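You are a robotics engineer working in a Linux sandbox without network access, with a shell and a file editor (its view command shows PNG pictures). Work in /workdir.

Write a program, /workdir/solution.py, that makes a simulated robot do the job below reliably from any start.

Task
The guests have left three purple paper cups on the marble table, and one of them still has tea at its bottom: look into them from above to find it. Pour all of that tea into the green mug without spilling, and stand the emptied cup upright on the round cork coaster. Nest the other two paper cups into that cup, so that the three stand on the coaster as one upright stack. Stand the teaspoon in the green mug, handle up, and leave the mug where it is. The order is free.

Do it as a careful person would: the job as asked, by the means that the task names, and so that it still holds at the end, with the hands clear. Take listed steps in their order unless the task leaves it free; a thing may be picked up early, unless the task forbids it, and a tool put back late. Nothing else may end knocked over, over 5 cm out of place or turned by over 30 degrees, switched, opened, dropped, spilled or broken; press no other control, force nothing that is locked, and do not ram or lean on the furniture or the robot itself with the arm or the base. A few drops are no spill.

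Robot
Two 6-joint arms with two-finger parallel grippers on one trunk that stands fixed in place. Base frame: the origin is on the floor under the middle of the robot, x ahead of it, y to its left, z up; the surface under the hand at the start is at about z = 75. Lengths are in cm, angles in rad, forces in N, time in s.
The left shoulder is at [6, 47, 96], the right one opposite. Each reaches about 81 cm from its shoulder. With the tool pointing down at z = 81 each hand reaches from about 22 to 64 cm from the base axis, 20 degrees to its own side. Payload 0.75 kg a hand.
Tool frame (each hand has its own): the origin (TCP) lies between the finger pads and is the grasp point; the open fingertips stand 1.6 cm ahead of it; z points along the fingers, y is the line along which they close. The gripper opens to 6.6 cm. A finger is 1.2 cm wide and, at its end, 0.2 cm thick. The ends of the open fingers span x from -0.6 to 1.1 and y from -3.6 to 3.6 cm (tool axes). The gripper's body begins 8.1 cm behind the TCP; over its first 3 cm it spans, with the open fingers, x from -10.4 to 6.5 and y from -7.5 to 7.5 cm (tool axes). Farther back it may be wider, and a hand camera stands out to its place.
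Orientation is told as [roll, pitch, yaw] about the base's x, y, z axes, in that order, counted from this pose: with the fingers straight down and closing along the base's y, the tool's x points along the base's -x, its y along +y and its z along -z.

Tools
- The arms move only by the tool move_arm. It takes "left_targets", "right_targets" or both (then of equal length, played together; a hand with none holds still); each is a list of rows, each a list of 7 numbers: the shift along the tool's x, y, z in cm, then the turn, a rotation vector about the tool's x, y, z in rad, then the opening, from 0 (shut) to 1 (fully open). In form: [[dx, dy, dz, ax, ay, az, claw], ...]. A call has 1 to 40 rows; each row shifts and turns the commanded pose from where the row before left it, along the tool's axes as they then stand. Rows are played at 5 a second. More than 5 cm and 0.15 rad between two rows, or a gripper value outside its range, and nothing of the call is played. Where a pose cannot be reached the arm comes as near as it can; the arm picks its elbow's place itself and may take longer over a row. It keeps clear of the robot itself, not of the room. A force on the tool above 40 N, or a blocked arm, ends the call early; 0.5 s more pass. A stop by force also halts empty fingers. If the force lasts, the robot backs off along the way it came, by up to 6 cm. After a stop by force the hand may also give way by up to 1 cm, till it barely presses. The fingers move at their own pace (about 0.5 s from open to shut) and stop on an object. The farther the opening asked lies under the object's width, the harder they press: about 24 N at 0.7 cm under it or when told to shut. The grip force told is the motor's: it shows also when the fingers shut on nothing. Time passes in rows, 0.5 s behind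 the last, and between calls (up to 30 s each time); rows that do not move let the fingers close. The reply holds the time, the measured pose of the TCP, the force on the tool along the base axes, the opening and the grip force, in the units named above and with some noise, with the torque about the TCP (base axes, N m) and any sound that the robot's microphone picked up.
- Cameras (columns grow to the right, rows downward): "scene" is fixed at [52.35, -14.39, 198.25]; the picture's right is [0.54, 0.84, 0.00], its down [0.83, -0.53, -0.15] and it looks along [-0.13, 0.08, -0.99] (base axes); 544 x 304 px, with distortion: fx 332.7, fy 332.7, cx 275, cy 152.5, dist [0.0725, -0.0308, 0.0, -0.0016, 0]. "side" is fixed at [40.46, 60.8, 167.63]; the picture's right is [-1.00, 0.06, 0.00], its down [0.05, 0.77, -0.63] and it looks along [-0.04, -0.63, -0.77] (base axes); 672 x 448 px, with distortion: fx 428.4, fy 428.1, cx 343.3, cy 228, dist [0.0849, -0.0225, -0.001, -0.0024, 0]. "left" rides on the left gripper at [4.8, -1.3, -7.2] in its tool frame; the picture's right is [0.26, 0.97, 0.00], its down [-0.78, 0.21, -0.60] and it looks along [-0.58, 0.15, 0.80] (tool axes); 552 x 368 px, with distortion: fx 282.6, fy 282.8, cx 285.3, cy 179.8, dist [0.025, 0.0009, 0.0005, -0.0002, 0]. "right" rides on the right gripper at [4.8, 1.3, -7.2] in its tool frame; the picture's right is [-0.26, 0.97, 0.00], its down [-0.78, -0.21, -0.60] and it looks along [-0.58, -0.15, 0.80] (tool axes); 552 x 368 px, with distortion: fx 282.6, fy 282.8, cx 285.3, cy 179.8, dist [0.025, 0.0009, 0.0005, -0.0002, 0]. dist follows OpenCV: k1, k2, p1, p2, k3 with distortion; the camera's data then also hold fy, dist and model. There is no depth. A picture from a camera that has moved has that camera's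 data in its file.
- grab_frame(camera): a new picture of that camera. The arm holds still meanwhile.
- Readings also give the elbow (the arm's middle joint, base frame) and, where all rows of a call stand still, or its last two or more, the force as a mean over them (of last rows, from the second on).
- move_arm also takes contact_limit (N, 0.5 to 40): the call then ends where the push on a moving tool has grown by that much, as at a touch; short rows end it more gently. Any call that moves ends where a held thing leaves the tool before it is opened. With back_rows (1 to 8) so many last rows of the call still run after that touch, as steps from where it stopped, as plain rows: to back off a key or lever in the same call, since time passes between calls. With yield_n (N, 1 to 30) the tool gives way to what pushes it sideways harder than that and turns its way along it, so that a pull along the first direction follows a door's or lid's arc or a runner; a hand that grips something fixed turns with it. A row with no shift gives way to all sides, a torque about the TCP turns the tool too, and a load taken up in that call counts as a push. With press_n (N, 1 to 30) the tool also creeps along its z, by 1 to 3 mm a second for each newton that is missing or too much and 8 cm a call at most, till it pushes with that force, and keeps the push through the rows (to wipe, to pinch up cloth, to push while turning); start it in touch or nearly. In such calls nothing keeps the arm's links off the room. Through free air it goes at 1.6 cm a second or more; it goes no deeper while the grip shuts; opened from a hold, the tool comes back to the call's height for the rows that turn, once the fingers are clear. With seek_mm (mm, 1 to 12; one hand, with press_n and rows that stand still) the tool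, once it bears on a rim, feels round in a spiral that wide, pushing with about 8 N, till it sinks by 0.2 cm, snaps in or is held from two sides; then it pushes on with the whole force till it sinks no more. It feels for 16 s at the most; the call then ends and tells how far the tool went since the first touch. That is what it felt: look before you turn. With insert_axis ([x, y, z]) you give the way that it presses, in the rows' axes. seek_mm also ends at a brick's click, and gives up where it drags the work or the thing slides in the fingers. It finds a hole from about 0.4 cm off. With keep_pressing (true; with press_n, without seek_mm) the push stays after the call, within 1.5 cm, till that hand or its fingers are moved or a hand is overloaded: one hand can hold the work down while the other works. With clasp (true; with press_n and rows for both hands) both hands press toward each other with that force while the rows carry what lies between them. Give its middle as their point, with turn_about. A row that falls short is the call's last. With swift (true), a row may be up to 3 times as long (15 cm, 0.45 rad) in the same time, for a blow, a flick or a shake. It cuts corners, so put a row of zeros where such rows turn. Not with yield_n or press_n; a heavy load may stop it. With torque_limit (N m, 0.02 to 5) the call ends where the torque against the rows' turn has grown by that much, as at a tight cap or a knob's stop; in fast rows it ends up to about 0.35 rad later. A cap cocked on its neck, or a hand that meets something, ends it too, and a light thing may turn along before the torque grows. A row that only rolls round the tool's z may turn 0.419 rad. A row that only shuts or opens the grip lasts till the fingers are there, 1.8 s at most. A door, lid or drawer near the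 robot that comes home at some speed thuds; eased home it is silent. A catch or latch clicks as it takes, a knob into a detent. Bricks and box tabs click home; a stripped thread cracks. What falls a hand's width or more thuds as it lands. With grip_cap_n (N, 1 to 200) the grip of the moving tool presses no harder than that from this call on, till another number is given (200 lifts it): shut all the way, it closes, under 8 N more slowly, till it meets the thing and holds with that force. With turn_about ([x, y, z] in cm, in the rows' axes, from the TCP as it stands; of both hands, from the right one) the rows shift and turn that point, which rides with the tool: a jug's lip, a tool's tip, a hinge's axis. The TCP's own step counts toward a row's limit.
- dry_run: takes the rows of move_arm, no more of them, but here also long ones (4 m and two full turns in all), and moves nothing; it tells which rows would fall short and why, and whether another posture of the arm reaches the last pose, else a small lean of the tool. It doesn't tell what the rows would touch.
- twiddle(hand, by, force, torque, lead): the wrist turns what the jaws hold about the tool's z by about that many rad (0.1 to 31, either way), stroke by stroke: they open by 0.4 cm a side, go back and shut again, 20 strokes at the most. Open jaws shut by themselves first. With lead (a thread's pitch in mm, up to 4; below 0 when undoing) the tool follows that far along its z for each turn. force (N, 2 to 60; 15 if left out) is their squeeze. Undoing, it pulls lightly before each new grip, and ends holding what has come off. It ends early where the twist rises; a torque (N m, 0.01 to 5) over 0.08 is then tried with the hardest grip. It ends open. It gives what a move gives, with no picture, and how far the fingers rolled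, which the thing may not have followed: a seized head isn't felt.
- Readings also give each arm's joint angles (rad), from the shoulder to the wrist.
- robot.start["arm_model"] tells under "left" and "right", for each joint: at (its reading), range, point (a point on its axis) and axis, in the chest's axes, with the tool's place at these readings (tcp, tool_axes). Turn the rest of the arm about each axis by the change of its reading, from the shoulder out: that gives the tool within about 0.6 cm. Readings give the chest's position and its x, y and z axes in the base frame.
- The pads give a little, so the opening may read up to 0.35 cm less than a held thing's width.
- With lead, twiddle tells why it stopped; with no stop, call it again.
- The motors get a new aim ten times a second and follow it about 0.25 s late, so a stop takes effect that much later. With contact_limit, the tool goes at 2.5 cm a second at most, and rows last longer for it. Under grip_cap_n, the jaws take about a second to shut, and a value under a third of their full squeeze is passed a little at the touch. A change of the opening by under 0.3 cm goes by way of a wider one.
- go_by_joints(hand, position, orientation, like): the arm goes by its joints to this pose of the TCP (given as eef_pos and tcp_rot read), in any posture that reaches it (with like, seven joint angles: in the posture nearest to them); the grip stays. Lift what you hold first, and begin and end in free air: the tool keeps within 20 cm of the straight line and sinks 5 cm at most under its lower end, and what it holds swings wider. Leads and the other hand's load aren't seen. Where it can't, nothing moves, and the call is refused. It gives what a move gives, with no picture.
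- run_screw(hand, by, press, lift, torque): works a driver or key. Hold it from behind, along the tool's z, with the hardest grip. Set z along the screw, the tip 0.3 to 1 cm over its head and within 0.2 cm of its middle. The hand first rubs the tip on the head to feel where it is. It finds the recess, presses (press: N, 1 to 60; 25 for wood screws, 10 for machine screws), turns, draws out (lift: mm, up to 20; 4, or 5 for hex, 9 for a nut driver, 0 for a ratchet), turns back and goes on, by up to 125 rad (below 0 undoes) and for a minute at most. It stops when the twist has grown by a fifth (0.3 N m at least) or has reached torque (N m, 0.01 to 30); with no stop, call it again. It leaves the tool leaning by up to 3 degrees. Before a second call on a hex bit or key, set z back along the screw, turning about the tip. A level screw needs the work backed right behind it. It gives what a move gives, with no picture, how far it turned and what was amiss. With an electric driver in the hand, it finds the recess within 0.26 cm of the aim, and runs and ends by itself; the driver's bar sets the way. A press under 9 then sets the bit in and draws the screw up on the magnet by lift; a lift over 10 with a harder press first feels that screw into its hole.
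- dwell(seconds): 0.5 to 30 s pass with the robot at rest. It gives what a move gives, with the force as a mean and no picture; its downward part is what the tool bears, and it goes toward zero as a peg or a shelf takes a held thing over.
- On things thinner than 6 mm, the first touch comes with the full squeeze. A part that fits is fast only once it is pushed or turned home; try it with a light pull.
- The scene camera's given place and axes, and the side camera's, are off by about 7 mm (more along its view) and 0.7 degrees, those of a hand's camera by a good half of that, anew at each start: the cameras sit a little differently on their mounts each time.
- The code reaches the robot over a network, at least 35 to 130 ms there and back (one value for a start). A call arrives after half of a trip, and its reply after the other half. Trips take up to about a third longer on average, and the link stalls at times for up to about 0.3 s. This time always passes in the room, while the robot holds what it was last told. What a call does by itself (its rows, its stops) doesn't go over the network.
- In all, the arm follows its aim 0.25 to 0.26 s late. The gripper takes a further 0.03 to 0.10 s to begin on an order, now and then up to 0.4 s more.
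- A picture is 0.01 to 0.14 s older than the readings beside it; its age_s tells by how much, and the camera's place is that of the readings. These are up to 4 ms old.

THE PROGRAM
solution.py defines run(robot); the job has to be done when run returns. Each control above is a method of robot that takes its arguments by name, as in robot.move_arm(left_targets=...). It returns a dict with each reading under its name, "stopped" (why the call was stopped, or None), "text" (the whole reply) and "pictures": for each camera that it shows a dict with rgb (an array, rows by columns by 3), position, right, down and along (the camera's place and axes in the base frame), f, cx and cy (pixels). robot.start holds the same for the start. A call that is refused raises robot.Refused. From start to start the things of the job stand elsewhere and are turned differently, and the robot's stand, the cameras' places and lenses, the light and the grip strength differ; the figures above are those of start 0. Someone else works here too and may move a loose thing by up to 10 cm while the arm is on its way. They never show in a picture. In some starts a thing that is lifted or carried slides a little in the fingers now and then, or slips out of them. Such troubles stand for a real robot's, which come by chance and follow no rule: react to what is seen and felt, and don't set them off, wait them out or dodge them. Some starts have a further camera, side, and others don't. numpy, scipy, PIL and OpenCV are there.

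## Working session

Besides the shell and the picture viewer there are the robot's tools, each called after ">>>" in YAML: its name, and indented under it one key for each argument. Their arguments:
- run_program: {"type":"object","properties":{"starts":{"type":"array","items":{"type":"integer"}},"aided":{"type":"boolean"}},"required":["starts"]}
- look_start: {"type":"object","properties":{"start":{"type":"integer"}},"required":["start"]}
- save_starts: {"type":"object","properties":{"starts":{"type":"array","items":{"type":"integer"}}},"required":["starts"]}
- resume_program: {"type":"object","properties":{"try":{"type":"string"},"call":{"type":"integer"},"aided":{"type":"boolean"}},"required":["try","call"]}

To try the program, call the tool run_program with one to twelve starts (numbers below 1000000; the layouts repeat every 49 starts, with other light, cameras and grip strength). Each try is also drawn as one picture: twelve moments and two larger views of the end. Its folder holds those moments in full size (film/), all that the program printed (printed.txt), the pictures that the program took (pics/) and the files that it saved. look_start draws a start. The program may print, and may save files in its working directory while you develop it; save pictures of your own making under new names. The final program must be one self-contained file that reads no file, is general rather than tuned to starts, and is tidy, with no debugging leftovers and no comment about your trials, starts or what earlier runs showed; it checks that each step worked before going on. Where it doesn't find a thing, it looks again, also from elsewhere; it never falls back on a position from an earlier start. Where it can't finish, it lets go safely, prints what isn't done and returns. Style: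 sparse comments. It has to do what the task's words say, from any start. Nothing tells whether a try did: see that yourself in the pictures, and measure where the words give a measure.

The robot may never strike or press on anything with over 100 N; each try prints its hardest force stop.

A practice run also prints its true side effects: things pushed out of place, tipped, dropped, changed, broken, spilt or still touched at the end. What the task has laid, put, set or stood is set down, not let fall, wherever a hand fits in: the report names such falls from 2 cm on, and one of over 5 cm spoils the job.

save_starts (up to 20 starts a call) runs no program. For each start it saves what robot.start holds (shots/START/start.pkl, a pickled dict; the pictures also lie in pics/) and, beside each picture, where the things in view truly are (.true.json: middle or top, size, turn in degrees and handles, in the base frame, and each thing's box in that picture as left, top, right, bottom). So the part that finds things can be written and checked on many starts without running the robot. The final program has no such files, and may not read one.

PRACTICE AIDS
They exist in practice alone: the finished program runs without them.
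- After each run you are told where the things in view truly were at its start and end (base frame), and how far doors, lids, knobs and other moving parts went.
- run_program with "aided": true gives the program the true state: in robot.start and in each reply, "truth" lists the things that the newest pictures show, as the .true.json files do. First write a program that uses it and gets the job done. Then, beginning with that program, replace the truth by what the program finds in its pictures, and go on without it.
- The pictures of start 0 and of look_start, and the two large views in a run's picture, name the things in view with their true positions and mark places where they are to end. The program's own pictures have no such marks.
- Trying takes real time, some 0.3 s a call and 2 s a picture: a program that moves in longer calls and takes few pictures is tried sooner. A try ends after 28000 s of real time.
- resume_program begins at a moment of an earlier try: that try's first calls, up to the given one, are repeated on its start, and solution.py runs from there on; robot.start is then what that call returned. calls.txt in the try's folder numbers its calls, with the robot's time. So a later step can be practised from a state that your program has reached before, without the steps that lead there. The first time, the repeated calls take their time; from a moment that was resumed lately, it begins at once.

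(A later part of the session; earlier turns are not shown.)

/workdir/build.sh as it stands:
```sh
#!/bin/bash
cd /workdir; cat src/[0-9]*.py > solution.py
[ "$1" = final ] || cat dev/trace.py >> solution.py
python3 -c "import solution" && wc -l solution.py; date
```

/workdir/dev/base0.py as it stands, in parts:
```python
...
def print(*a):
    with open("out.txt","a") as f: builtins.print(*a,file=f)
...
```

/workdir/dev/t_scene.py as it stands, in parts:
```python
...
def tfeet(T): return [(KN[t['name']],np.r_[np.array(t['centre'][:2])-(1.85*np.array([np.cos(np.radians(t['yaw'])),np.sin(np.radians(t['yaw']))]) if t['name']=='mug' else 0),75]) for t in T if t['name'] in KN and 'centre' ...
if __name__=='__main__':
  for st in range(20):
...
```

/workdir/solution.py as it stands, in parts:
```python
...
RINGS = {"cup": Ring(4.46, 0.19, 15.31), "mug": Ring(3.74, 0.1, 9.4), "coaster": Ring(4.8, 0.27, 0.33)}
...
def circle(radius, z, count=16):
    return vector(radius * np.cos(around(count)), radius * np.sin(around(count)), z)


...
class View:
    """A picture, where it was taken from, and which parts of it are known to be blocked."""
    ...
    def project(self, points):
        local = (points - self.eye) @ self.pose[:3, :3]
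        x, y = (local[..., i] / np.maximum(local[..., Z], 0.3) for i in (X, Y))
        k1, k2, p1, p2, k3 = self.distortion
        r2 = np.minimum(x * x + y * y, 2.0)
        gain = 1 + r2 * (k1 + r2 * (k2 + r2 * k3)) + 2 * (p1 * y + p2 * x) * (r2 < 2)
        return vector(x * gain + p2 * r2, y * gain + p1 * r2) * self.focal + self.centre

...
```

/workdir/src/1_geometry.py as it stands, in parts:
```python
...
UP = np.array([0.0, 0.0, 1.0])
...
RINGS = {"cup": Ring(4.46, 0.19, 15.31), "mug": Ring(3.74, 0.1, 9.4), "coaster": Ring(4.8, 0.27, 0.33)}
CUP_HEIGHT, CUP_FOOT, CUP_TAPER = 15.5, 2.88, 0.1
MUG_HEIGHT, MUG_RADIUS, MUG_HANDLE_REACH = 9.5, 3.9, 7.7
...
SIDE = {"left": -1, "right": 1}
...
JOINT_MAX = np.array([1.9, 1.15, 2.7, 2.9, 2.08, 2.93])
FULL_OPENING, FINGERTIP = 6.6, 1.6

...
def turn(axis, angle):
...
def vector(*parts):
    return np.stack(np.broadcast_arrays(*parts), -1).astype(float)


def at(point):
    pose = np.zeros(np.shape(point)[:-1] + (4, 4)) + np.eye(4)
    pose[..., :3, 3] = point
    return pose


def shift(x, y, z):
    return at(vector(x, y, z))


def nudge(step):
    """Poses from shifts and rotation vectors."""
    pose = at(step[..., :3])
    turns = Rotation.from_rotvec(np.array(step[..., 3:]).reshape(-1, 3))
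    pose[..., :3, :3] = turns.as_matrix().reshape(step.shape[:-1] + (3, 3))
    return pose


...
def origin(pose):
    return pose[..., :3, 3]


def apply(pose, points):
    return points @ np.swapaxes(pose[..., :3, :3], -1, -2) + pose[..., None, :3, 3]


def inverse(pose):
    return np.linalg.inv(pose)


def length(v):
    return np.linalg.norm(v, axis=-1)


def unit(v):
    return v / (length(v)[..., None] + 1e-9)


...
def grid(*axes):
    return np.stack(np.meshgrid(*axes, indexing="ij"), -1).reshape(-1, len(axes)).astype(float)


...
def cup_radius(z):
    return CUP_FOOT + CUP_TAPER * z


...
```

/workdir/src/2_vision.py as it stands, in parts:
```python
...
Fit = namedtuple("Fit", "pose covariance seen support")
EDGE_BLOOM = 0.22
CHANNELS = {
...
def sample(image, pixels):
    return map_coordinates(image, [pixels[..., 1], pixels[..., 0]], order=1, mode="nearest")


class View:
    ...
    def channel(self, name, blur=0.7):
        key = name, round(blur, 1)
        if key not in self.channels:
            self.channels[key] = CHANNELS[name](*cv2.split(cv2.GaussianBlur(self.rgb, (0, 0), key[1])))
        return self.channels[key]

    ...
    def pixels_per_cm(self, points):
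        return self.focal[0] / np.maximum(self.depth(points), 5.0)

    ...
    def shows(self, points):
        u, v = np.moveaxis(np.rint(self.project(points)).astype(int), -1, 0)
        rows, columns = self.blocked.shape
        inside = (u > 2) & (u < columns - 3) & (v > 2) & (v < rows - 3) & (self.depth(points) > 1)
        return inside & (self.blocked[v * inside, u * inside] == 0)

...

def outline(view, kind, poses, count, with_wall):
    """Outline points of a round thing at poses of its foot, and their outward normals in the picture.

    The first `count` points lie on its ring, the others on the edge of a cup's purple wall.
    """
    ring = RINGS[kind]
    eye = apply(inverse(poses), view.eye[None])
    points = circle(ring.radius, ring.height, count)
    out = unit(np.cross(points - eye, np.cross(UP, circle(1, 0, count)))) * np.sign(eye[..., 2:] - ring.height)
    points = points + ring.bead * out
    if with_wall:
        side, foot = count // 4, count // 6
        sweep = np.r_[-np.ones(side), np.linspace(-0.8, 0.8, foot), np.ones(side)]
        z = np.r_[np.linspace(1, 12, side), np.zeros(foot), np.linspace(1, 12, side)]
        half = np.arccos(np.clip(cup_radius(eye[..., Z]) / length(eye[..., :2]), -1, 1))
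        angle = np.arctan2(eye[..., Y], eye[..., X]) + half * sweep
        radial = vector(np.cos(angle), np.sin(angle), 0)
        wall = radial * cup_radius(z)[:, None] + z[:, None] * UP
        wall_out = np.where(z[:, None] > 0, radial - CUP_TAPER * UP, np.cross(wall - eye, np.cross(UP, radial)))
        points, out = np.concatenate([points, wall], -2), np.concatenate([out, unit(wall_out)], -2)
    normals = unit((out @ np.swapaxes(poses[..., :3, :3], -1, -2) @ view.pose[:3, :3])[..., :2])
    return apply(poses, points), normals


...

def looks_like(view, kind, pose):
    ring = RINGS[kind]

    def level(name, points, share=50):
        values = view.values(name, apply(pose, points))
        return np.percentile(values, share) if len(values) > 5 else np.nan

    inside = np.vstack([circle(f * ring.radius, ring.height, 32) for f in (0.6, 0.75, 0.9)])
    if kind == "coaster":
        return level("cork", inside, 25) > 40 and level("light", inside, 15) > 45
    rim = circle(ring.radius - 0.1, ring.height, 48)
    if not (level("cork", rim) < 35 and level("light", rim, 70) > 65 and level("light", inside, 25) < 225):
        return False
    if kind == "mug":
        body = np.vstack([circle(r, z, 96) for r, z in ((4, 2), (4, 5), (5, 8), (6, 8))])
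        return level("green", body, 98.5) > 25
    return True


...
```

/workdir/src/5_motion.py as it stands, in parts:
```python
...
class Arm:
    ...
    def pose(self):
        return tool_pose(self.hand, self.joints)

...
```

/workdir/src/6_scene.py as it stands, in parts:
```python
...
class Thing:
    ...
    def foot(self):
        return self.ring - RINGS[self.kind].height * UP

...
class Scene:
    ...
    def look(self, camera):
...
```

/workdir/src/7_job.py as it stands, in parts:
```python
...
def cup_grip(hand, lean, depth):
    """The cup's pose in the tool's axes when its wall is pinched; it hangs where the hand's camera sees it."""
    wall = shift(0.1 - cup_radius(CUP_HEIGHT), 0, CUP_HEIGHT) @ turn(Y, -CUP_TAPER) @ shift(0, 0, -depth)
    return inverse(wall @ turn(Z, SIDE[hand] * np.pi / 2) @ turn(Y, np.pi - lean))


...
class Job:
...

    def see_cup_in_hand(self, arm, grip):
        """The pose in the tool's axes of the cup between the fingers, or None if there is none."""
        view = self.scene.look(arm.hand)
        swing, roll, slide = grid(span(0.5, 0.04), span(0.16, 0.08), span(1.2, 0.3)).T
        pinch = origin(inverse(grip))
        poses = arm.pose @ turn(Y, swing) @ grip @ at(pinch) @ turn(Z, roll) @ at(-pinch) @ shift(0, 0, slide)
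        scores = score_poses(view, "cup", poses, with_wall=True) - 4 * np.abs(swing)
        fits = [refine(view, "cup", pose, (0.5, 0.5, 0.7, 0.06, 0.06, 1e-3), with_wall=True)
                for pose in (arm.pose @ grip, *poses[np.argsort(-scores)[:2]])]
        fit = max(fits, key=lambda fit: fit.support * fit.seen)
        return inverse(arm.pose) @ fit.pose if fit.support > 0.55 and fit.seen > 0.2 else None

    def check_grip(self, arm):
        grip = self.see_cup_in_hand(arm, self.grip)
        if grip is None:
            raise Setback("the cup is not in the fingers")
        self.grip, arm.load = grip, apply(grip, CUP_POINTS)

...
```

View /workdir/runs/006_start6/film.png

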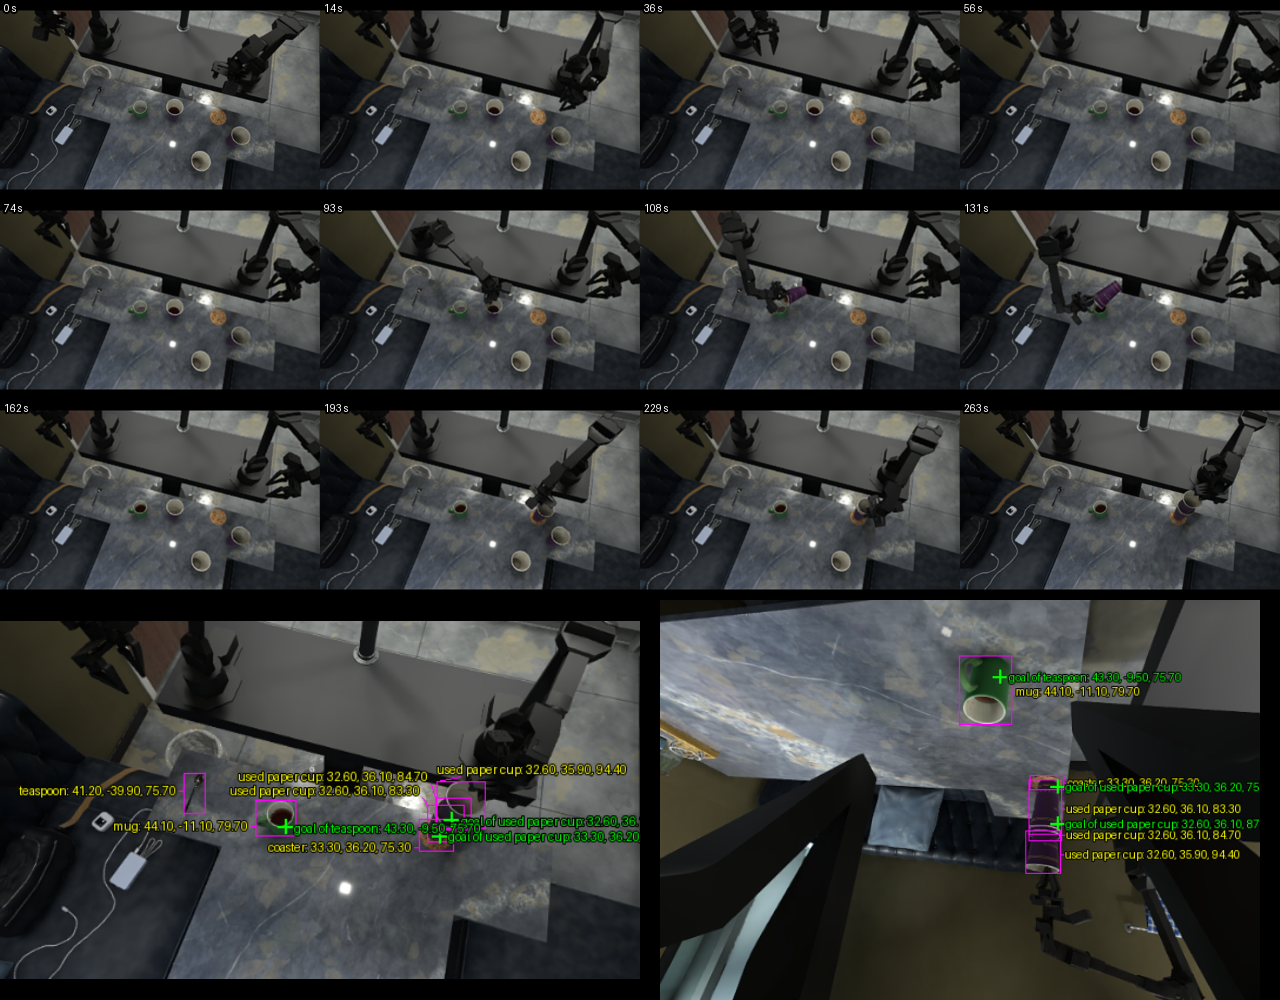

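```bash
cd /workdir && cat > dev/rv.py <<'EOF'
import sys,pickle,glob; sys.path.insert(0,'/workdir')
import solution as S, numpy as np, cv2
from solution import *
def load(run):
    out=[]
    for d in pickle.load(open(run+'/views.pkl','rb')):
        out.append(d)
    return out
def mk(d):
    v=View.__new__(View); v.__dict__.update(d)
    v.rgb=cv2.imdecode(d['rgb'],1).astype(np.float32); v.blocked=cv2.imdecode(d['blocked'],0); v.channels={}
    return v
def img(v,gain=1.0,mask=True):
    im=np.clip(v.rgb*gain,0,255).astype(np.uint8)[...,::-1].copy()
    if mask:
        cs,_=cv2.findContours(v.blocked,cv2.RETR_LIST,cv2.CHAIN_APPROX_SIMPLE); cv2.drawContours(im,cs,-1,(255,128,0),1)
    return im
def dots(im,v,pts,col,r=1,s=1):
    for p in v.project(pts).reshape(-1,2):
        if abs(p).max()<5000: cv2.circle(im,(int(round((p[0]+.5)*s-.5)),int(round((p[1]+.5)*s-.5))),r,col,-1)
def label(im,t,y=14): cv2.putText(im,t,(3,y),0,0.45,(0,0,0),3); cv2.putText(im,t,(3,y),0,0.45,(0,255,255),1)
def sheet(ims,cols,name,scale=1):
    h=max(i.shape[0] for i in ims); w=max(i.shape[1] for i in ims); rows=-(-len(ims)//cols)
    o=np.zeros((rows*h,cols*w,3),np.uint8)
    for k,i in enumerate(ims): o[k//cols*h:k//cols*h+i.shape[0],k%cols*w:k%cols*w+i.shape[1]]=i
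    cv2.imwrite(name,cv2.resize(o,None,fx=scale,fy=scale,interpolation=cv2.INTER_AREA))
if __name__=='__main__':
    run=sys.argv[1]; ns=[int(x) for x in sys.argv[3:]]; ims=[]
    for d in load(run):
        if d['n'] in ns:
            v=mk(d); im=img(v,1.3)
            for k,f,b in d['things']: dots(im,v,f+circle(RINGS[k].radius+RINGS[k].bead,RINGS[k].height,24),(0,255,0))
            label(im,'%d %s %s'%(d['n'],d['camera'],d['why'][-2:])); ims.append(im)
    sheet(ims,min(3,len(ims)),sys.argv[2])
EOF
python3 dev/rv.py runs/006_start6 v/a1.png 44 47 49 53 62 68 72 75 95 122 127 148
```

```text
(no output)
```

View /workdir/v/a1.png

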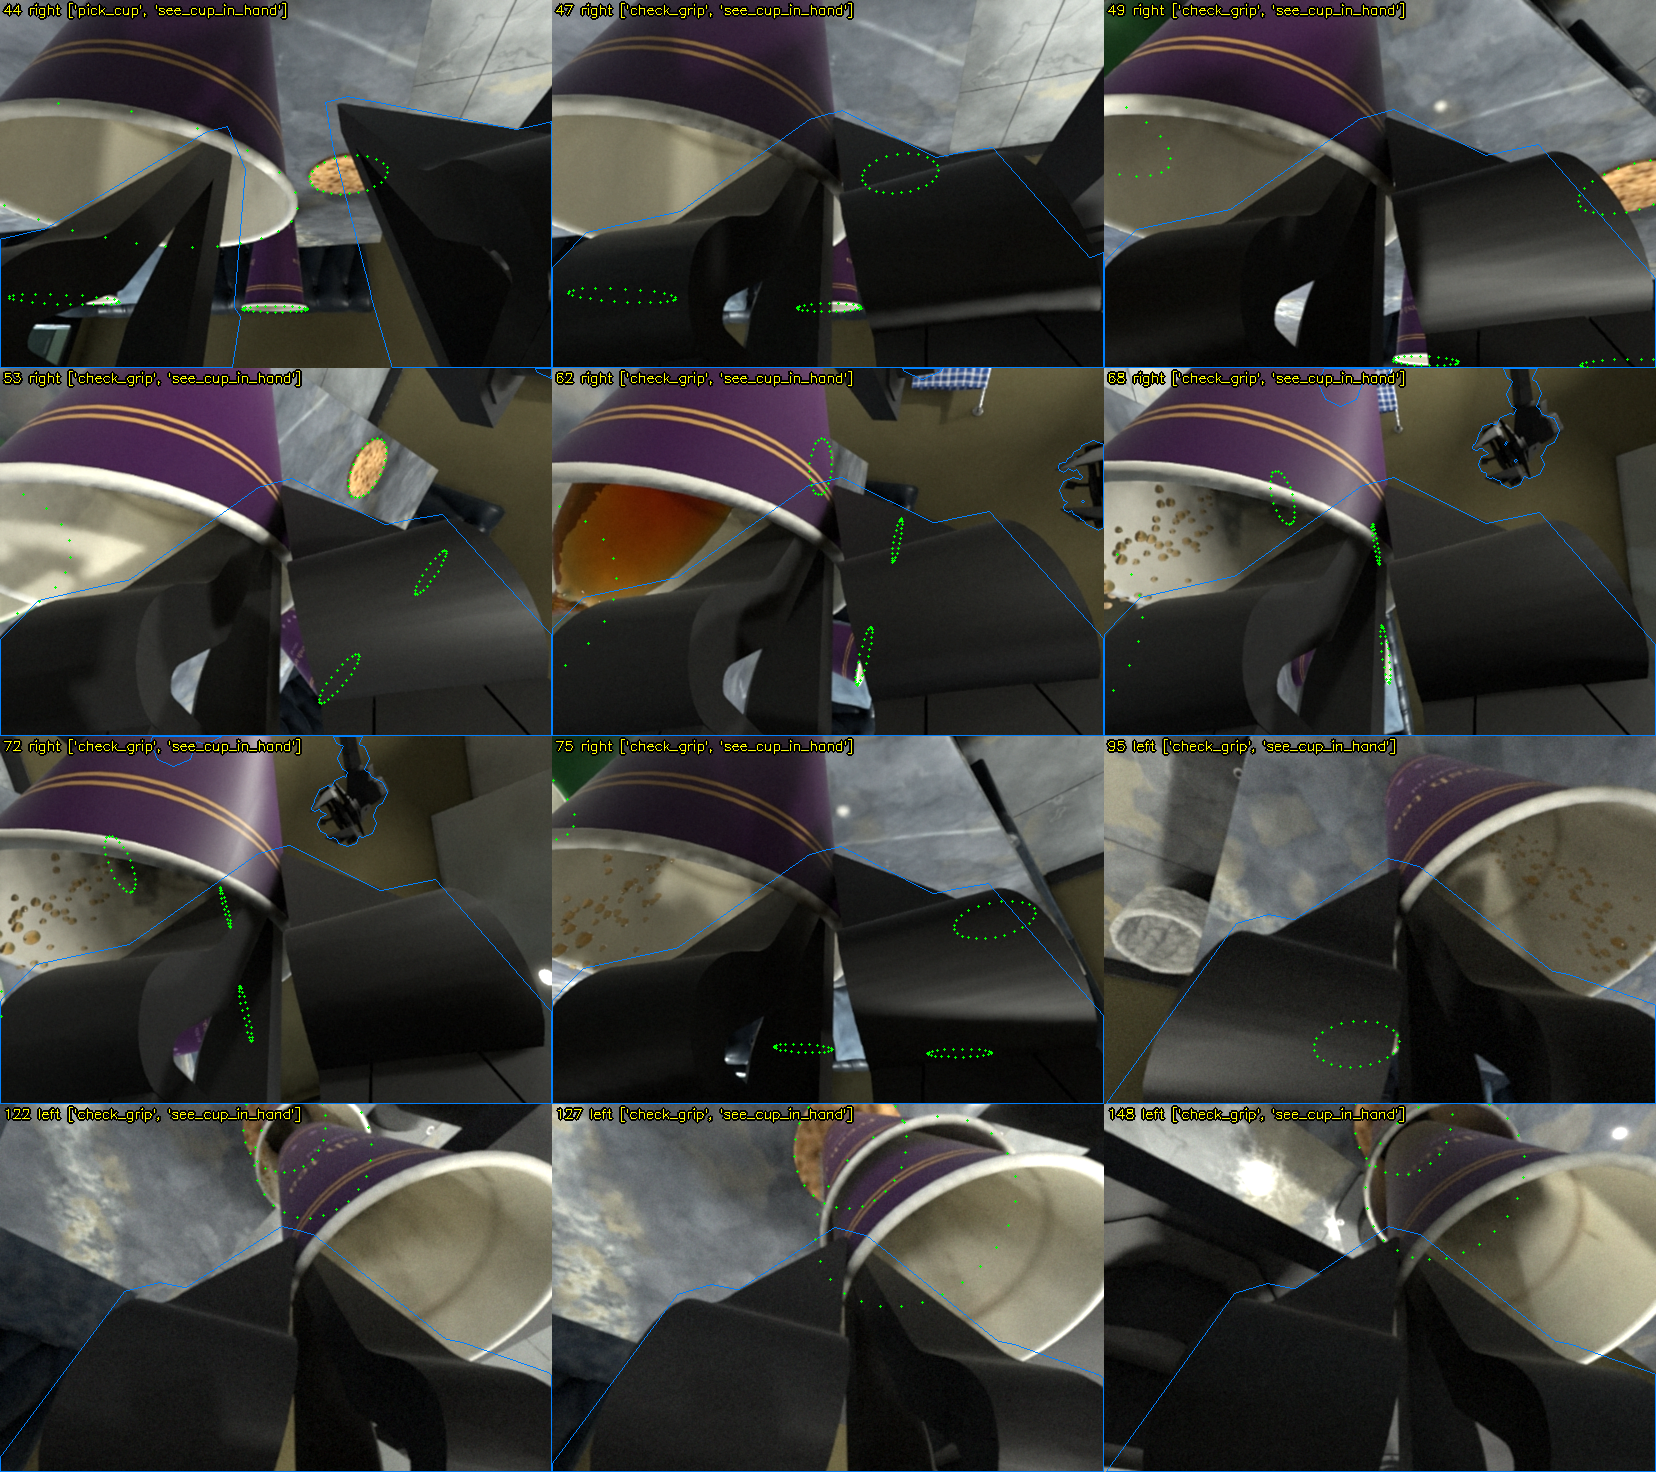

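```bash
cd /workdir && cat > dev/t_stripe.py <<'EOF'
from rv import *
ims=[]
for d in load('runs/006_start6'):
    if d['camera'] not in SIDE: continue
    v=mk(d)
    for k,f,b in d['things']:
        if k!='cup': continue
        dist=length(v.eye-f-[0,0,14])
        if dist>24: continue
        a0=np.arctan2(*(v.eye-f)[1::-1])
        A,Zs=np.meshgrid(a0+np.linspace(-1.2,1.2,120),np.linspace(16,10,301))
        P=f+vector(cup_radius(Zs)*np.cos(A),cup_radius(Zs)*np.sin(A),Zs)
        px=v.project(P).astype(np.float32)
        im=cv2.remap(v.rgb,px[...,0],px[...,1],cv2.INTER_LINEAR)*v.shows(P)[...,None]
        g=(im[...,0]+im[...,1])/2-im[...,2]
        prof=g[:,50:70].mean(1); z=Zs[:,0]
        m=(z<14)&(z>12.3); th=(prof[m].max()+np.median(prof[m]))/2
        on=(prof>th)&m; e=z[1:][on[1:]!=on[:-1]]
        print(d['n'],round(dist,1),np.round(v.eye-f,1),np.round(e,2),np.round(im[np.argmax(prof*m),60]),np.round(im[200,60]))
        o=np.clip(im*1.5,0,255).astype(np.uint8)[...,::-1].copy(); label(o,str(d['n'])); ims.append(o)
sheet(ims,12,'v/a2.png')
EOF
cd /workdir && PYTHONPATH=dev python3 dev/t_stripe.py
```

```text
Traceback (most recent call last):
  File "/workdir/dev/t_stripe.py", line 1, in <module>
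    from rv import *
  File "/workdir/dev/rv.py", line 2, in <module>
    import solution as S, numpy as np, cv2
  File "/workdir/solution.py", line 10, in <module>
    import cv2
ModuleNotFoundError: No module named 'cv2'
```

View /workdir/v/a2.png

```text
The path /workdir/v/a2.png does not exist. Please provide a valid path.
```

```bash
cd /workdir && echo $PYTHONPATH; python3 dev/t_stripe.py
```

```text
8 23.3 [-13.9   1.1  32.7] [] [0. 0. 0.] [0. 0. 0.]
12 23.8 [-1.5  5.2 37.2] [] [0. 0. 0.] [0. 0. 0.]
28 18.7 [-4.2  0.3 32.2] [12.78 12.3 ] [147. 143. 129.] [145. 142. 127.]
31 18.8 [-2.5  3.7 32.3] [12.9 12.3] [216. 214. 198.] [225. 223. 206.]
34 22.9 [-4.8  2.5 36.2] [13.  12.3] [127. 126. 111.] [123. 121. 107.]
41 13.7 [-6.2 -7.3 23.8] [] [37. 17. 12.] [0. 0. 0.]
44 10.8 [-6.1 -7.3 19.1] [13.32 13.12 12.92 12.74] [61. 47. 31.] [25. 17. 28.]
84 13.5 [-3.4 -8.3 24.1] [] [0. 0. 0.] [0. 0. 0.]
87 22.6 [ 5.7  0.  35.9] [12.72 12.3 ] [226. 227. 212.] [227. 227. 212.]
90 14.3 [-7.5  3.2 25.7] [13.38 12.8 ] [80. 63. 55.] [53. 43. 55.]
92 11.0 [-7.6  3.1 21.4] [13.36 12.72] [89. 70. 56.] [46. 35. 49.]
107 14.3 [-7.7 -2.6 25.8] [13.56 12.98] [93. 72. 61.] [68. 51. 56.]
110 23.5 [-9.6 18.  25.7] [] [0. 0. 0.] [0. 0. 0.]
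110 14.3 [ 8.2  1.1 25.7] [13.98 13.38] [71. 55. 49.] [41. 29. 47.]
112 21.8 [-9.5 18.  22. ] [] [0. 0. 0.] [0. 0. 0.]
112 11.5 [ 8.3  1.1 21.9] [13.7  13.04] [85. 68. 57.] [41. 29. 47.]
115 22.8 [-9.5 18.  24.2] [] [0. 0. 0.] [0. 0. 0.]
125 19.4 [ 8.2 -0.8 31.5] [13.98 13.44] [127. 127. 120.] [67. 53. 60.]
127 15.0 [ 8.2 -0.7 26.5] [13.92 13.3 ] [85. 66. 62.] [61. 47. 60.]
131 15.4 [ 7.9 -1.7 27.2] [12.9 12.3] [91. 74. 74.] [81. 65. 63.]
133 14.2 [-3.1  7.5 25.6] [13.5  12.94] [43. 39. 36.] [35. 31. 37.]
135 11.3 [-3.1  7.6 21.8] [13.42 12.76] [36. 32. 26.] [23. 19. 25.]
148 18.9 [ 2.   7.9 31.1] [13.98 13.46] [102. 101.  91.] [63. 63. 57.]
```

View /workdir/v/a2.png

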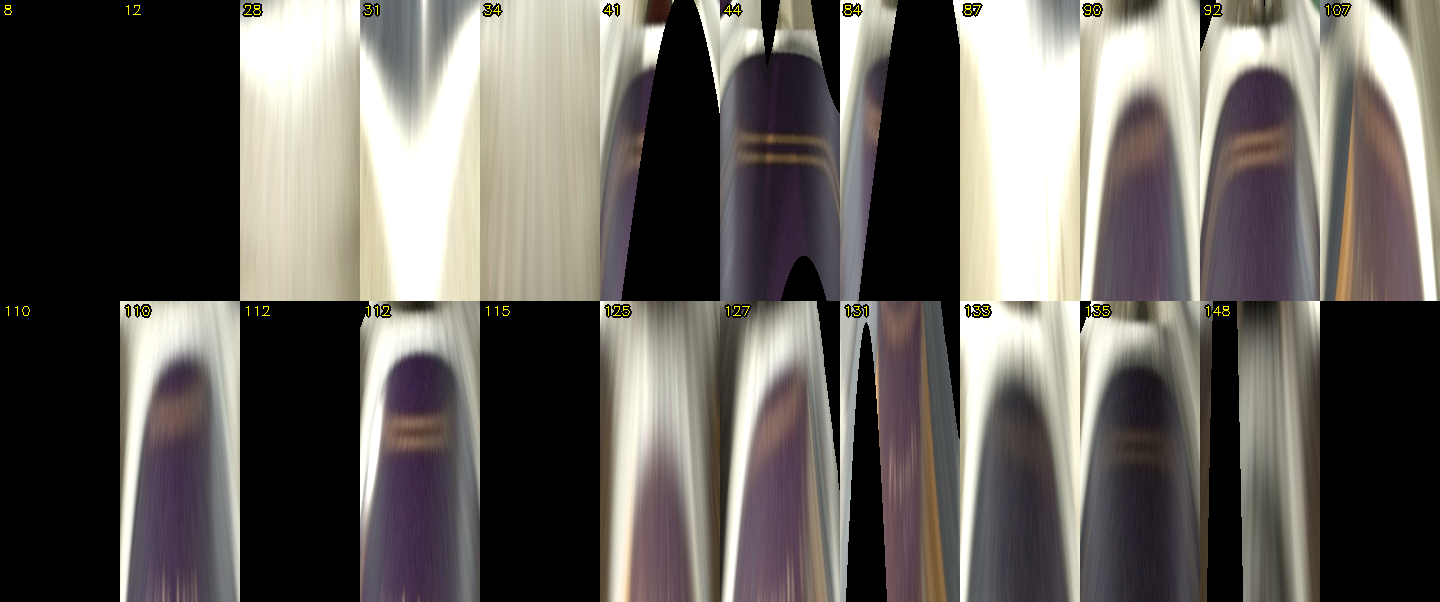

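```bash
cd /workdir && git init -q 2>/dev/null; printf 'runs/\nshots/\nv/\n__pycache__/\nstart0/\n*.pkl\n' > .gitignore; git add -A >/dev/null 2>&1; git commit -qm first 2>&1 | tail -1; mkdir -p old && cp -r src old/src_006
python3 - <<'EOF'
import re
s=open('src/2_vision.py').read()
a=s.index('def outline('); b=s.index('def looks_like(')
new='''def ring_edge(view, kind, poses, count):
    """The outer edge of a round thing's ring, at poses of its foot."""
    ring = RINGS[kind]
    eye = apply(inverse(poses), view.eye[None])
    points = circle(ring.radius, ring.height, count)
    out = unit(np.cross(points - eye, np.cross(UP, circle(1, 0, count)))) * np.sign(eye[..., 2:] - ring.height)
    normals = unit((out @ np.swapaxes(poses[..., :3, :3], -1, -2) @ view.pose[:3, :3])[..., :2])
    return Line(apply(poses, points + ring.bead * out), normals, "warm" if kind == "coaster" else "light",
                np.ones(normals.shape) * [-1, 1], np.array([1, -1]), EDGE_BLOOM)


def gold_band(view, poses, count):
    """The middle of the double stripe round a cup, where it faces the camera."""
    eye = apply(inverse(poses[:1]), view.eye[None])[0, 0]
    half = np.arccos(min((cup_radius(BAND_HEIGHT) + 0.25 * max(eye[Z] - BAND_HEIGHT, 0)) / length(eye[:2]), 0.99))
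    angle = np.arctan2(eye[Y], eye[X]) + half * np.linspace(-0.75, 0.75, count)
    points, above, beside = (apply(poses, vector(cup_radius(z) * np.cos(a), cup_radius(z) * np.sin(a), z))
                             for a, z in ((angle, BAND_HEIGHT), (angle, BAND_HEIGHT + 0.19), (angle + 0.01, BAND_HEIGHT)))
    normals = unit(view.project(beside) - view.project(points))[..., ::-1] * [1, -1]
    stripe = ((view.project(above) - view.project(points)) * normals).sum(-1, keepdims=True)
    return Line(points, normals, "warm", stripe * [-3, -1, 1, 3], np.array([-0.5, 0.5, 0.5, -0.5]), 0.0)


def score_poses(view, kind, poses, count=24):
    edge = ring_edge(view, kind, poses, count)
    blur = float(np.clip(np.round(0.25 * np.median(view.pixels_per_cm(edge.points))), 0.8, 6))
    pixels = view.project(edge.points)[..., None, :] + edge.normals[..., None, :] * edge.taps[..., None] * 1.3 * blur
    shown = view.shows(edge.points)
    contrast = np.clip(sample(view.channel(edge.channel, blur), pixels) @ edge.weights, -25, 25) * shown
    return contrast.sum(-1) / np.sqrt(count * np.maximum(shown.sum(-1), count / 3))


def trace_line(view, line, reach):
    """How far each point misses the picture's line, how it moves with the probes, and how plain the line is."""
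    pixels, normal, scale = view.project(line.points), line.normals[0], view.pixels_per_cm(line.points[0])
    offsets = np.maximum(reach * scale, 2.0)[:, None] * np.linspace(-1, 1, 33)
    across = offsets[:, :, None, None] + line.taps[0][:, None, :, None]
    image = view.channel(line.channel, 0.7 if scale.mean() < 12 else 1.2)
    response = sample(image, pixels[0][:, None, None] + normal[:, None, None] * across) @ line.weights
    best = np.argmax(response * (1 - 0.3 * np.linspace(-1, 1, 33) ** 2), 1)[:, None]
    miss, strength = (np.take_along_axis(a, best, 1)[:, 0] for a in (offsets - line.bloom, response))
    return miss, ((pixels[1:] - pixels[0]) * normal).sum(-1).T, strength, scale, view.shows(line.points[0])


def refine(view, kind, pose, slack, pinch=None):
    """Pull an outline onto the picture. The slack is about its ring's centre, or about a held cup's pinch."""
    pivot = shift(0, 0, RINGS[kind].height) if pinch is None else at(pinch)
    probes = np.vstack([np.zeros(6), np.diag([0.01] * 3 + [0.001] * 3)])
    prior = np.diag(1 / np.square(slack))
    step = np.zeros(6)
    for reach in (0.8, 0.6, 0.4, 0.3, 0.2, 0.2):
        poses = pose @ pivot @ nudge(step + probes) @ inverse(pivot)
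        lines = [ring_edge(view, kind, poses, 96)] + ([] if pinch is None else [gold_band(view, poses, 16)])
        miss, motion, strength, scale, shown = map(np.concatenate, zip(*(trace_line(view, line, reach) for line in lines)))
        jacobian, usable, tolerance = motion / probes.sum(0), shown & (strength > 6), np.maximum(0.8, 0.08 * scale)
        change = np.zeros(6)
        for _ in range(5):
            weight = usable / (1 + ((miss - jacobian @ change) / (3 * reach * tolerance)) ** 2)
            information = jacobian.T * weight @ jacobian + prior
            change = np.linalg.solve(information, jacobian.T @ (weight * miss) - prior @ step)
        step = step + change
    agreeing = usable & (np.abs(miss - jacobian @ change) < tolerance)
    return Fit(pose @ pivot @ nudge(step) @ inverse(pivot), np.linalg.inv(information),
               shown.mean(), agreeing.sum() / max(shown.sum(), 1))


'''
s=s[:a]+new+s[b:]
s=s.replace('"cork"','"warm"').replace('EDGE_BLOOM = 0.22','Line = namedtuple("Line", "points normals channel taps weights bloom")\nEDGE_BLOOM = 0.22')
open('src/2_vision.py','w').write(s)
s=open('src/1_geometry.py').read()
s=s.replace("CUP_HEIGHT, CUP_FOOT, CUP_TAPER = 15.5, 2.88, 0.1","CUP_HEIGHT, CUP_FOOT, CUP_TAPER, BAND_HEIGHT = 15.5, 2.88, 0.1, 13.04")
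open('src/1_geometry.py','w').write(s)
EOF
./build.sh
cat > dev/t_hand.py <<'EOF'
from rv import *
def true_cup(d,c):
    cs=[t for t in d['truth'] if t['name']=='used paper cup' and 'centre' in t]
    return min(cs,key=lambda t:length(np.array(t['centre'])-c)) if cs else None
def params(hand,g):
    T=inverse(g); p=origin(T); a=np.arctan2(-p[1],-p[0]); T=turn(Z,-a)@T   # tool in cup, pinch on -x
    y=T[:3,1]*-SIDE[hand]
    return 'r %.2f depth %.2f lean %5.1f tilt %4.1f roll %4.1f'%(-T[0,3]-cup_radius(T[2,3]),15.5-T[2,3],np.degrees(np.arcsin(T[1,2]))*SIDE[hand],np.degrees(np.arcsin(y[2])),np.degrees(np.arcsin(y[1]))*SIDE[hand])
for run in sys.argv[1:]:
  for d in load(run):
    if d['why'][-1]!='see_cup_in_hand': continue
    v=mk(d); hand=v.camera; P,op,_=d['arms'][hand]
    lean,depth=grid(np.arange(-0.3,0.95,0.03),np.arange(-1.0,2.5,0.2)).T
    grips=cup_grip(hand,lean,depth); sc=score_poses(v,'cup',P@grips,48)
    print(d['n'],hand,'op',op)
    for slack in ((0.3,0.5,0.7,0.1,0.06,1e-3),(0.05,0.15,0.5,0.08,0.01,1e-3)):
        fits=[refine(v,'cup',P@g,slack,origin(inverse(g))) for g in grips[np.argsort(-sc)[:3]]]
        f=max(fits,key=lambda f:f.seen*f.support); c=apply(f.pose,np.array([[0,0,7.75]]))[0]; t=true_cup(d,c)
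        print('    ',params(hand,inverse(P)@f.pose),'seen %.2f sup %.2f'%(f.seen,f.support),'tilt %.1f/%d'%(np.degrees(np.arccos(f.pose[2,2])),t['tilt']),np.round(c-t['centre'],2),np.round(np.degrees(np.sqrt(np.diag(f.covariance))[3:5]),1))
EOF
python3 dev/t_hand.py runs/006_start6
```

```text
bash: line 41: git: command not found
1407 solution.py
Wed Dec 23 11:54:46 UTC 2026
44 right op 4.0
     r -0.03 depth 1.07 lean  23.4 tilt  5.8 roll  0.4 seen 0.54 sup 0.95 tilt 0.1/0 [-0.01 -0.45 -0.02] [0.1 0.2]
     r -0.03 depth 1.07 lean  23.4 tilt  5.7 roll  0.5 seen 0.54 sup 0.97 tilt 0.2/0 [-0.   -0.46 -0.01] [0.1 0.2]
47 right op 0.19
     r -0.20 depth 1.61 lean  21.1 tilt  5.8 roll  5.0 seen 0.28 sup 1.00 tilt 1.3/1 [ 0.01 -0.44 -0.03] [0.4 0.3]
     r -0.12 depth 1.50 lean  21.6 tilt  5.3 roll  4.7 seen 0.28 sup 0.97 tilt 0.6/1 [ 0.16 -0.49 -0.11] [0.3 0.3]
49 right op 0.19
     r -0.25 depth 1.12 lean  -9.3 tilt  0.8 roll -0.0 seen 0.38 sup 0.91 tilt 23.0/7 [2.78 2.04 0.35] [0.8 0.8]
     r 0.12 depth 0.68 lean  -7.3 tilt  3.5 roll  1.5 seen 0.42 sup 0.62 tilt 20.8/7 [ 2.81  1.89 -0.36] [0.7 0.5]
53 right op 0.18
     r 0.66 depth 0.38 lean  26.3 tilt 13.2 roll -7.6 seen 0.47 sup 0.72 tilt 53.2/45 [-1.19  0.4  -1.14] [0.4 0.3]
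     r 0.04 depth 1.23 lean  22.9 tilt  6.2 roll  2.7 seen 0.32 sup 0.83 tilt 45.3/45 [-0.24 -0.34 -0.31] [0.3 0.3]
57 right op 0.18
     r -0.21 depth 1.66 lean  20.9 tilt  5.8 roll  4.5 seen 0.27 sup 1.00 tilt 54.7/55 [-0.02 -0.31  0.03] [0.4 0.3]
     r -0.11 depth 1.51 lean  21.6 tilt  5.2 roll  4.2 seen 0.28 sup 1.00 tilt 54.1/55 [-0.07 -0.4  -0.17] [0.3 0.2]
59 right op 0.18
     r -0.20 depth 1.61 lean  20.9 tilt  5.7 roll  4.8 seen 0.27 sup 1.00 tilt 62.6/63 [-0.06 -0.32  0.03] [0.4 0.3]
     r -0.16 depth 1.55 lean  21.2 tilt  5.5 roll  4.7 seen 0.28 sup 1.00 tilt 62.4/63 [-0.08 -0.34 -0.05] [0.3 0.2]
62 right op 0.18
     r -0.24 depth 1.68 lean  20.6 tilt  5.7 roll  4.3 seen 0.26 sup 1.00 tilt 71.6/72 [ 0.02 -0.35 -0.01] [0.4 0.3]
     r -0.18 depth 1.59 lean  21.0 tilt  5.4 roll  4.1 seen 0.26 sup 1.00 tilt 71.2/72 [-0.02 -0.36 -0.13] [0.3 0.2]
64 right op 0.16
     r -0.25 depth 1.66 lean  20.7 tilt  6.0 roll  4.4 seen 0.26 sup 1.00 tilt 79.5/80 [-0.06 -0.38  0.04] [0.4 0.3]
     r -0.18 depth 1.55 lean  21.1 tilt  5.6 roll  4.1 seen 0.26 sup 1.00 tilt 79.1/80 [-0.12 -0.38 -0.1 ] [0.3 0.2]
66 right op 0.13
     r -0.18 depth 1.68 lean  20.6 tilt  6.1 roll  4.9 seen 0.27 sup 1.00 tilt 87.4/87 [-0.06 -0.35  0.03] [0.4 0.3]
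     r -0.12 depth 1.59 lean  21.0 tilt  5.7 roll  4.7 seen 0.27 sup 1.00 tilt 87.0/87 [-0.12 -0.35 -0.08] [0.3 0.2]
68 right op 0.13
     r -0.20 depth 1.66 lean  20.6 tilt  6.0 roll  4.8 seen 0.27 sup 0.97 tilt 97.5/98 [-0.05 -0.31 -0.05] [0.4 0.3]
     r -0.14 depth 1.58 lean  21.0 tilt  5.6 roll  4.7 seen 0.28 sup 0.97 tilt 97.0/98 [-0.12 -0.29 -0.16] [0.3 0.2]
72 right op 0.13
     r -0.19 depth 1.64 lean  20.7 tilt  6.2 roll  4.5 seen 0.27 sup 1.00 tilt 106.9/107 [-0.09 -0.35 -0.07] [0.4 0.3]
     r -0.12 depth 1.55 lean  21.1 tilt  5.8 roll  4.3 seen 0.27 sup 1.00 tilt 106.4/107 [-0.17 -0.31 -0.17] [0.3 0.2]
75 right op 0.13
     r 0.18 depth 0.85 lean  23.4 tilt 10.6 roll -3.0 seen 0.38 sup 0.77 tilt 5.8/1 [-0.21 -0.16 -1.11] [0.4 0.3]
     r -0.11 depth 1.44 lean  21.2 tilt  5.3 roll  4.1 seen 0.28 sup 1.00 tilt 1.5/1 [-0.02 -0.39 -0.12] [0.3 0.2]
80 right op 0.13
     r -0.17 depth 1.59 lean  20.7 tilt  6.0 roll  5.3 seen 0.29 sup 1.00 tilt 0.4/0 [-0.01 -0.42 -0.01] [0.4 0.3]
     r -0.13 depth 1.53 lean  21.0 tilt  5.7 roll  5.2 seen 0.29 sup 1.00 tilt 0.1/0 [ 0.07 -0.42 -0.04] [0.3 0.2]
92 left op 4.0
     r -0.05 depth 0.84 lean  -0.4 tilt  5.0 roll  0.3 seen 0.57 sup 1.00 tilt 0.6/0 [ 0.02 -0.47  0.  ] [0.2 0.2]
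     r -0.05 depth 0.84 lean  -0.4 tilt  5.0 roll  0.3 seen 0.57 sup 1.00 tilt 0.6/0 [ 0.02 -0.48  0.  ] [0.2 0.2]
95 left op 0.13
     r -0.06 depth 0.92 lean   0.0 tilt  6.6 roll  3.1 seen 0.35 sup 1.00 tilt 1.6/2 [ 0.04 -0.42 -0.08] [0.6 0.4]
     r -0.09 depth 0.96 lean  -0.2 tilt  6.8 roll  3.1 seen 0.36 sup 1.00 tilt 1.5/2 [ 0.01 -0.47 -0.05] [0.5 0.3]
97 left op 0.13
     r -0.05 depth 0.78 lean   1.3 tilt  6.0 roll  3.6 seen 0.37 sup 0.93 tilt 1.5/1 [ 0.1  -0.2  -0.01] [0.6 0.4]
     r -0.05 depth 0.78 lean   0.9 tilt  5.9 roll  3.6 seen 0.36 sup 0.95 tilt 1.3/1 [ 0.14 -0.22 -0.02] [0.5 0.3]
103 left op 0.13
     r -0.05 depth 0.82 lean   0.4 tilt  6.3 roll  3.6 seen 0.37 sup 0.93 tilt 0.5/1 [ 0.17 -0.26  0.  ] [0.6 0.4]
     r -0.06 depth 0.78 lean   0.6 tilt  6.0 roll  3.2 seen 0.37 sup 0.93 tilt 0.8/1 [ 0.17 -0.23 -0.01] [0.5 0.3]
112 left op 4.02
     r 0.11 depth 0.46 lean  -0.7 tilt  5.5 roll -0.5 seen 0.61 sup 0.87 tilt 0.6/0 [-0.04 -0.53  0.23] [0.3 0.2]
     r 0.05 depth 0.66 lean  -2.1 tilt  6.5 roll -0.5 seen 0.61 sup 0.85 tilt 2.2/0 [-0.04 -0.27  0.36] [0.3 0.2]
115 left op 0.13
     r 0.05 depth 0.58 lean  -0.3 tilt  7.5 roll  3.4 seen 0.39 sup 0.98 tilt 1.6/2 [ 0.   -0.71  0.12] [0.4 0.4]
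     r 0.05 depth 0.50 lean   0.3 tilt  6.9 roll  3.3 seen 0.40 sup 0.98 tilt 0.7/2 [ 0.01 -0.83  0.08] [0.4 0.3]
117 left op 0.13
     r 0.08 depth 0.53 lean  -0.4 tilt  7.7 roll  3.2 seen 0.39 sup 1.00 tilt 0.6/0 [-0.14 -0.63  0.03] [0.5 0.4]
     r 0.03 depth 0.61 lean  -0.7 tilt  8.0 roll  3.2 seen 0.39 sup 1.00 tilt 0.8/0 [-0.09 -0.55  0.09] [0.4 0.3]
122 left op 0.13
     r 0.03 depth 0.63 lean  -0.6 tilt  7.8 roll  3.0 seen 0.38 sup 1.00 tilt 0.5/0 [-0.1  -0.57  0.08] [0.5 0.4]
     r 0.00 depth 0.67 lean  -0.8 tilt  7.9 roll  2.9 seen 0.38 sup 1.00 tilt 0.6/0 [-0.07 -0.52  0.12] [0.4 0.3]
125 left op 0.13
     r 0.04 depth 0.60 lean  -0.3 tilt  7.7 roll  3.4 seen 0.39 sup 0.98 tilt 0.2/0 [-0.13 -0.52  0.06] [0.5 0.4]
     r 0.00 depth 0.65 lean  -0.5 tilt  7.8 roll  3.3 seen 0.38 sup 0.98 tilt 0.4/0 [-0.1  -0.46  0.1 ] [0.4 0.3]
127 left op 0.13
     r 0.01 depth 0.54 lean  -0.1 tilt  7.4 roll  2.9 seen 0.39 sup 0.98 tilt 1.0/1 [-0.13 -0.57 -0.02] [0.5 0.4]
     r -0.03 depth 0.57 lean  -0.3 tilt  7.5 roll  2.7 seen 0.38 sup 0.98 tilt 0.8/1 [-0.11 -0.51  0.01] [0.4 0.3]
135 left op 3.98
     r -0.16 depth 0.72 lean   1.0 tilt  6.6 roll  0.2 seen 0.62 sup 0.87 tilt 1.5/0 [ 0.06 -0.39  0.26] [0.2 0.2]
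     r -0.15 depth 0.71 lean   1.0 tilt  6.5 roll  0.2 seen 0.62 sup 0.90 tilt 1.4/0 [ 0.07 -0.4   0.25] [0.2 0.2]
138 left op 0.13
     r -0.04 depth 0.76 lean   0.7 tilt  6.4 roll  3.3 seen 0.37 sup 0.98 tilt 1.7/3 [ 0.24 -0.63  0.1 ] [0.5 0.4]
     r -0.08 depth 0.83 lean   0.3 tilt  6.8 roll  3.2 seen 0.36 sup 0.97 tilt 2.0/3 [ 0.13 -0.65  0.15] [0.5 0.3]
140 left op 0.13
     r -0.06 depth 0.73 lean   0.3 tilt  6.3 roll  2.8 seen 0.36 sup 0.97 tilt 1.3/1 [ 0.1  -0.72  0.03] [0.6 0.4]
     r -0.06 depth 0.71 lean   0.4 tilt  6.2 roll  2.7 seen 0.36 sup 0.97 tilt 1.4/1 [ 0.11 -0.73  0.02] [0.5 0.3]
145 left op 0.13
     r -0.02 depth 0.68 lean   0.5 tilt  6.2 roll  3.3 seen 0.37 sup 0.98 tilt 1.2/1 [ 0.1  -0.71 -0.01] [0.5 0.4]
     r -0.04 depth 0.71 lean   0.3 tilt  6.3 roll  3.3 seen 0.37 sup 0.98 tilt 1.0/1 [ 0.06 -0.69  0.01] [0.5 0.3]
148 left op 0.13
     r -0.06 depth 0.71 lean   0.4 tilt  6.4 roll  3.1 seen 0.37 sup 1.00 tilt 0.7/1 [ 0.01 -0.58 -0.05] [0.5 0.4]
     r -0.06 depth 0.68 lean   0.5 tilt  6.2 roll  3.1 seen 0.36 sup 1.00 tilt 0.9/1 [ 0.03 -0.61 -0.06] [0.5 0.3]
```

```bash
cd /workdir && python3 - <<'EOF'
s=open('src/7_job.py').read()
a=s.index('    def see_cup_in_hand('); b=s.index('    def check_grip(')
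new='''    def see_cup_in_hand(self, arm, expected):
        """The pose in the tool's axes of the cup between the fingers, or None if there is none."""
        view = self.scene.look(arm.hand)
        grips = cup_grip(arm.hand, np.arange(-0.4, 1.0, 0.1)[:, None], np.arange(-1.0, 2.6, 0.15))
        scores = score_poses(view, "cup", arm.pose @ grips, 48)
        best, best_support = None, 0.7
        for grip in (expected, *grips[np.arange(len(grips)), scores.argmax(1)]):
            fit = refine(view, "cup", arm.pose @ grip, (0.15, 0.25, 0.5, 0.08, 0.02, 1e-3), origin(inverse(grip)))
            if fit.seen > 0.15 and fit.support > best_support:
                best, best_support = inverse(arm.pose) @ fit.pose, fit.support
            if best_support > 0.9:
                break
        if best is None:
            return None
        pinch = origin(inverse(best) @ shift(PAD_MIDDLE, 0, 0))
        return best @ turn(Z, np.arctan2(-pinch[Y], -pinch[X]))

'''
s=s[:a]+new+s[b:]
s=s.replace("return inverse(wall @ turn(Z, SIDE[hand] * np.pi / 2) @ turn(Y, np.pi - lean))","return inverse(wall @ turn(Z, SIDE[hand] * np.pi / 2) @ turn(Y, np.pi - lean) @ shift(-PAD_MIDDLE, 0, 0))")
open('src/7_job.py','w').write(s)
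s=open('src/1_geometry.py').read()
s=s.replace("FULL_OPENING, FINGERTIP = 6.6, 1.6","FULL_OPENING, FINGERTIP, PAD_MIDDLE = 6.6, 1.6, 0.25")
open('src/1_geometry.py','w').write(s)
EOF
./build.sh; python3 - <<'EOF'
import sys; sys.path.insert(0,'dev'); sys.argv=['x']
from t_hand import *
for h in SIDE: print(params(h,cup_grip(h,0.4,1.3)))
EOF
```

```text
1412 solution.py
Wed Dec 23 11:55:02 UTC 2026
r -0.09 depth 1.20 lean  23.2 tilt  5.7 roll  3.1
r -0.09 depth 1.20 lean  23.2 tilt  5.7 roll  3.1
```

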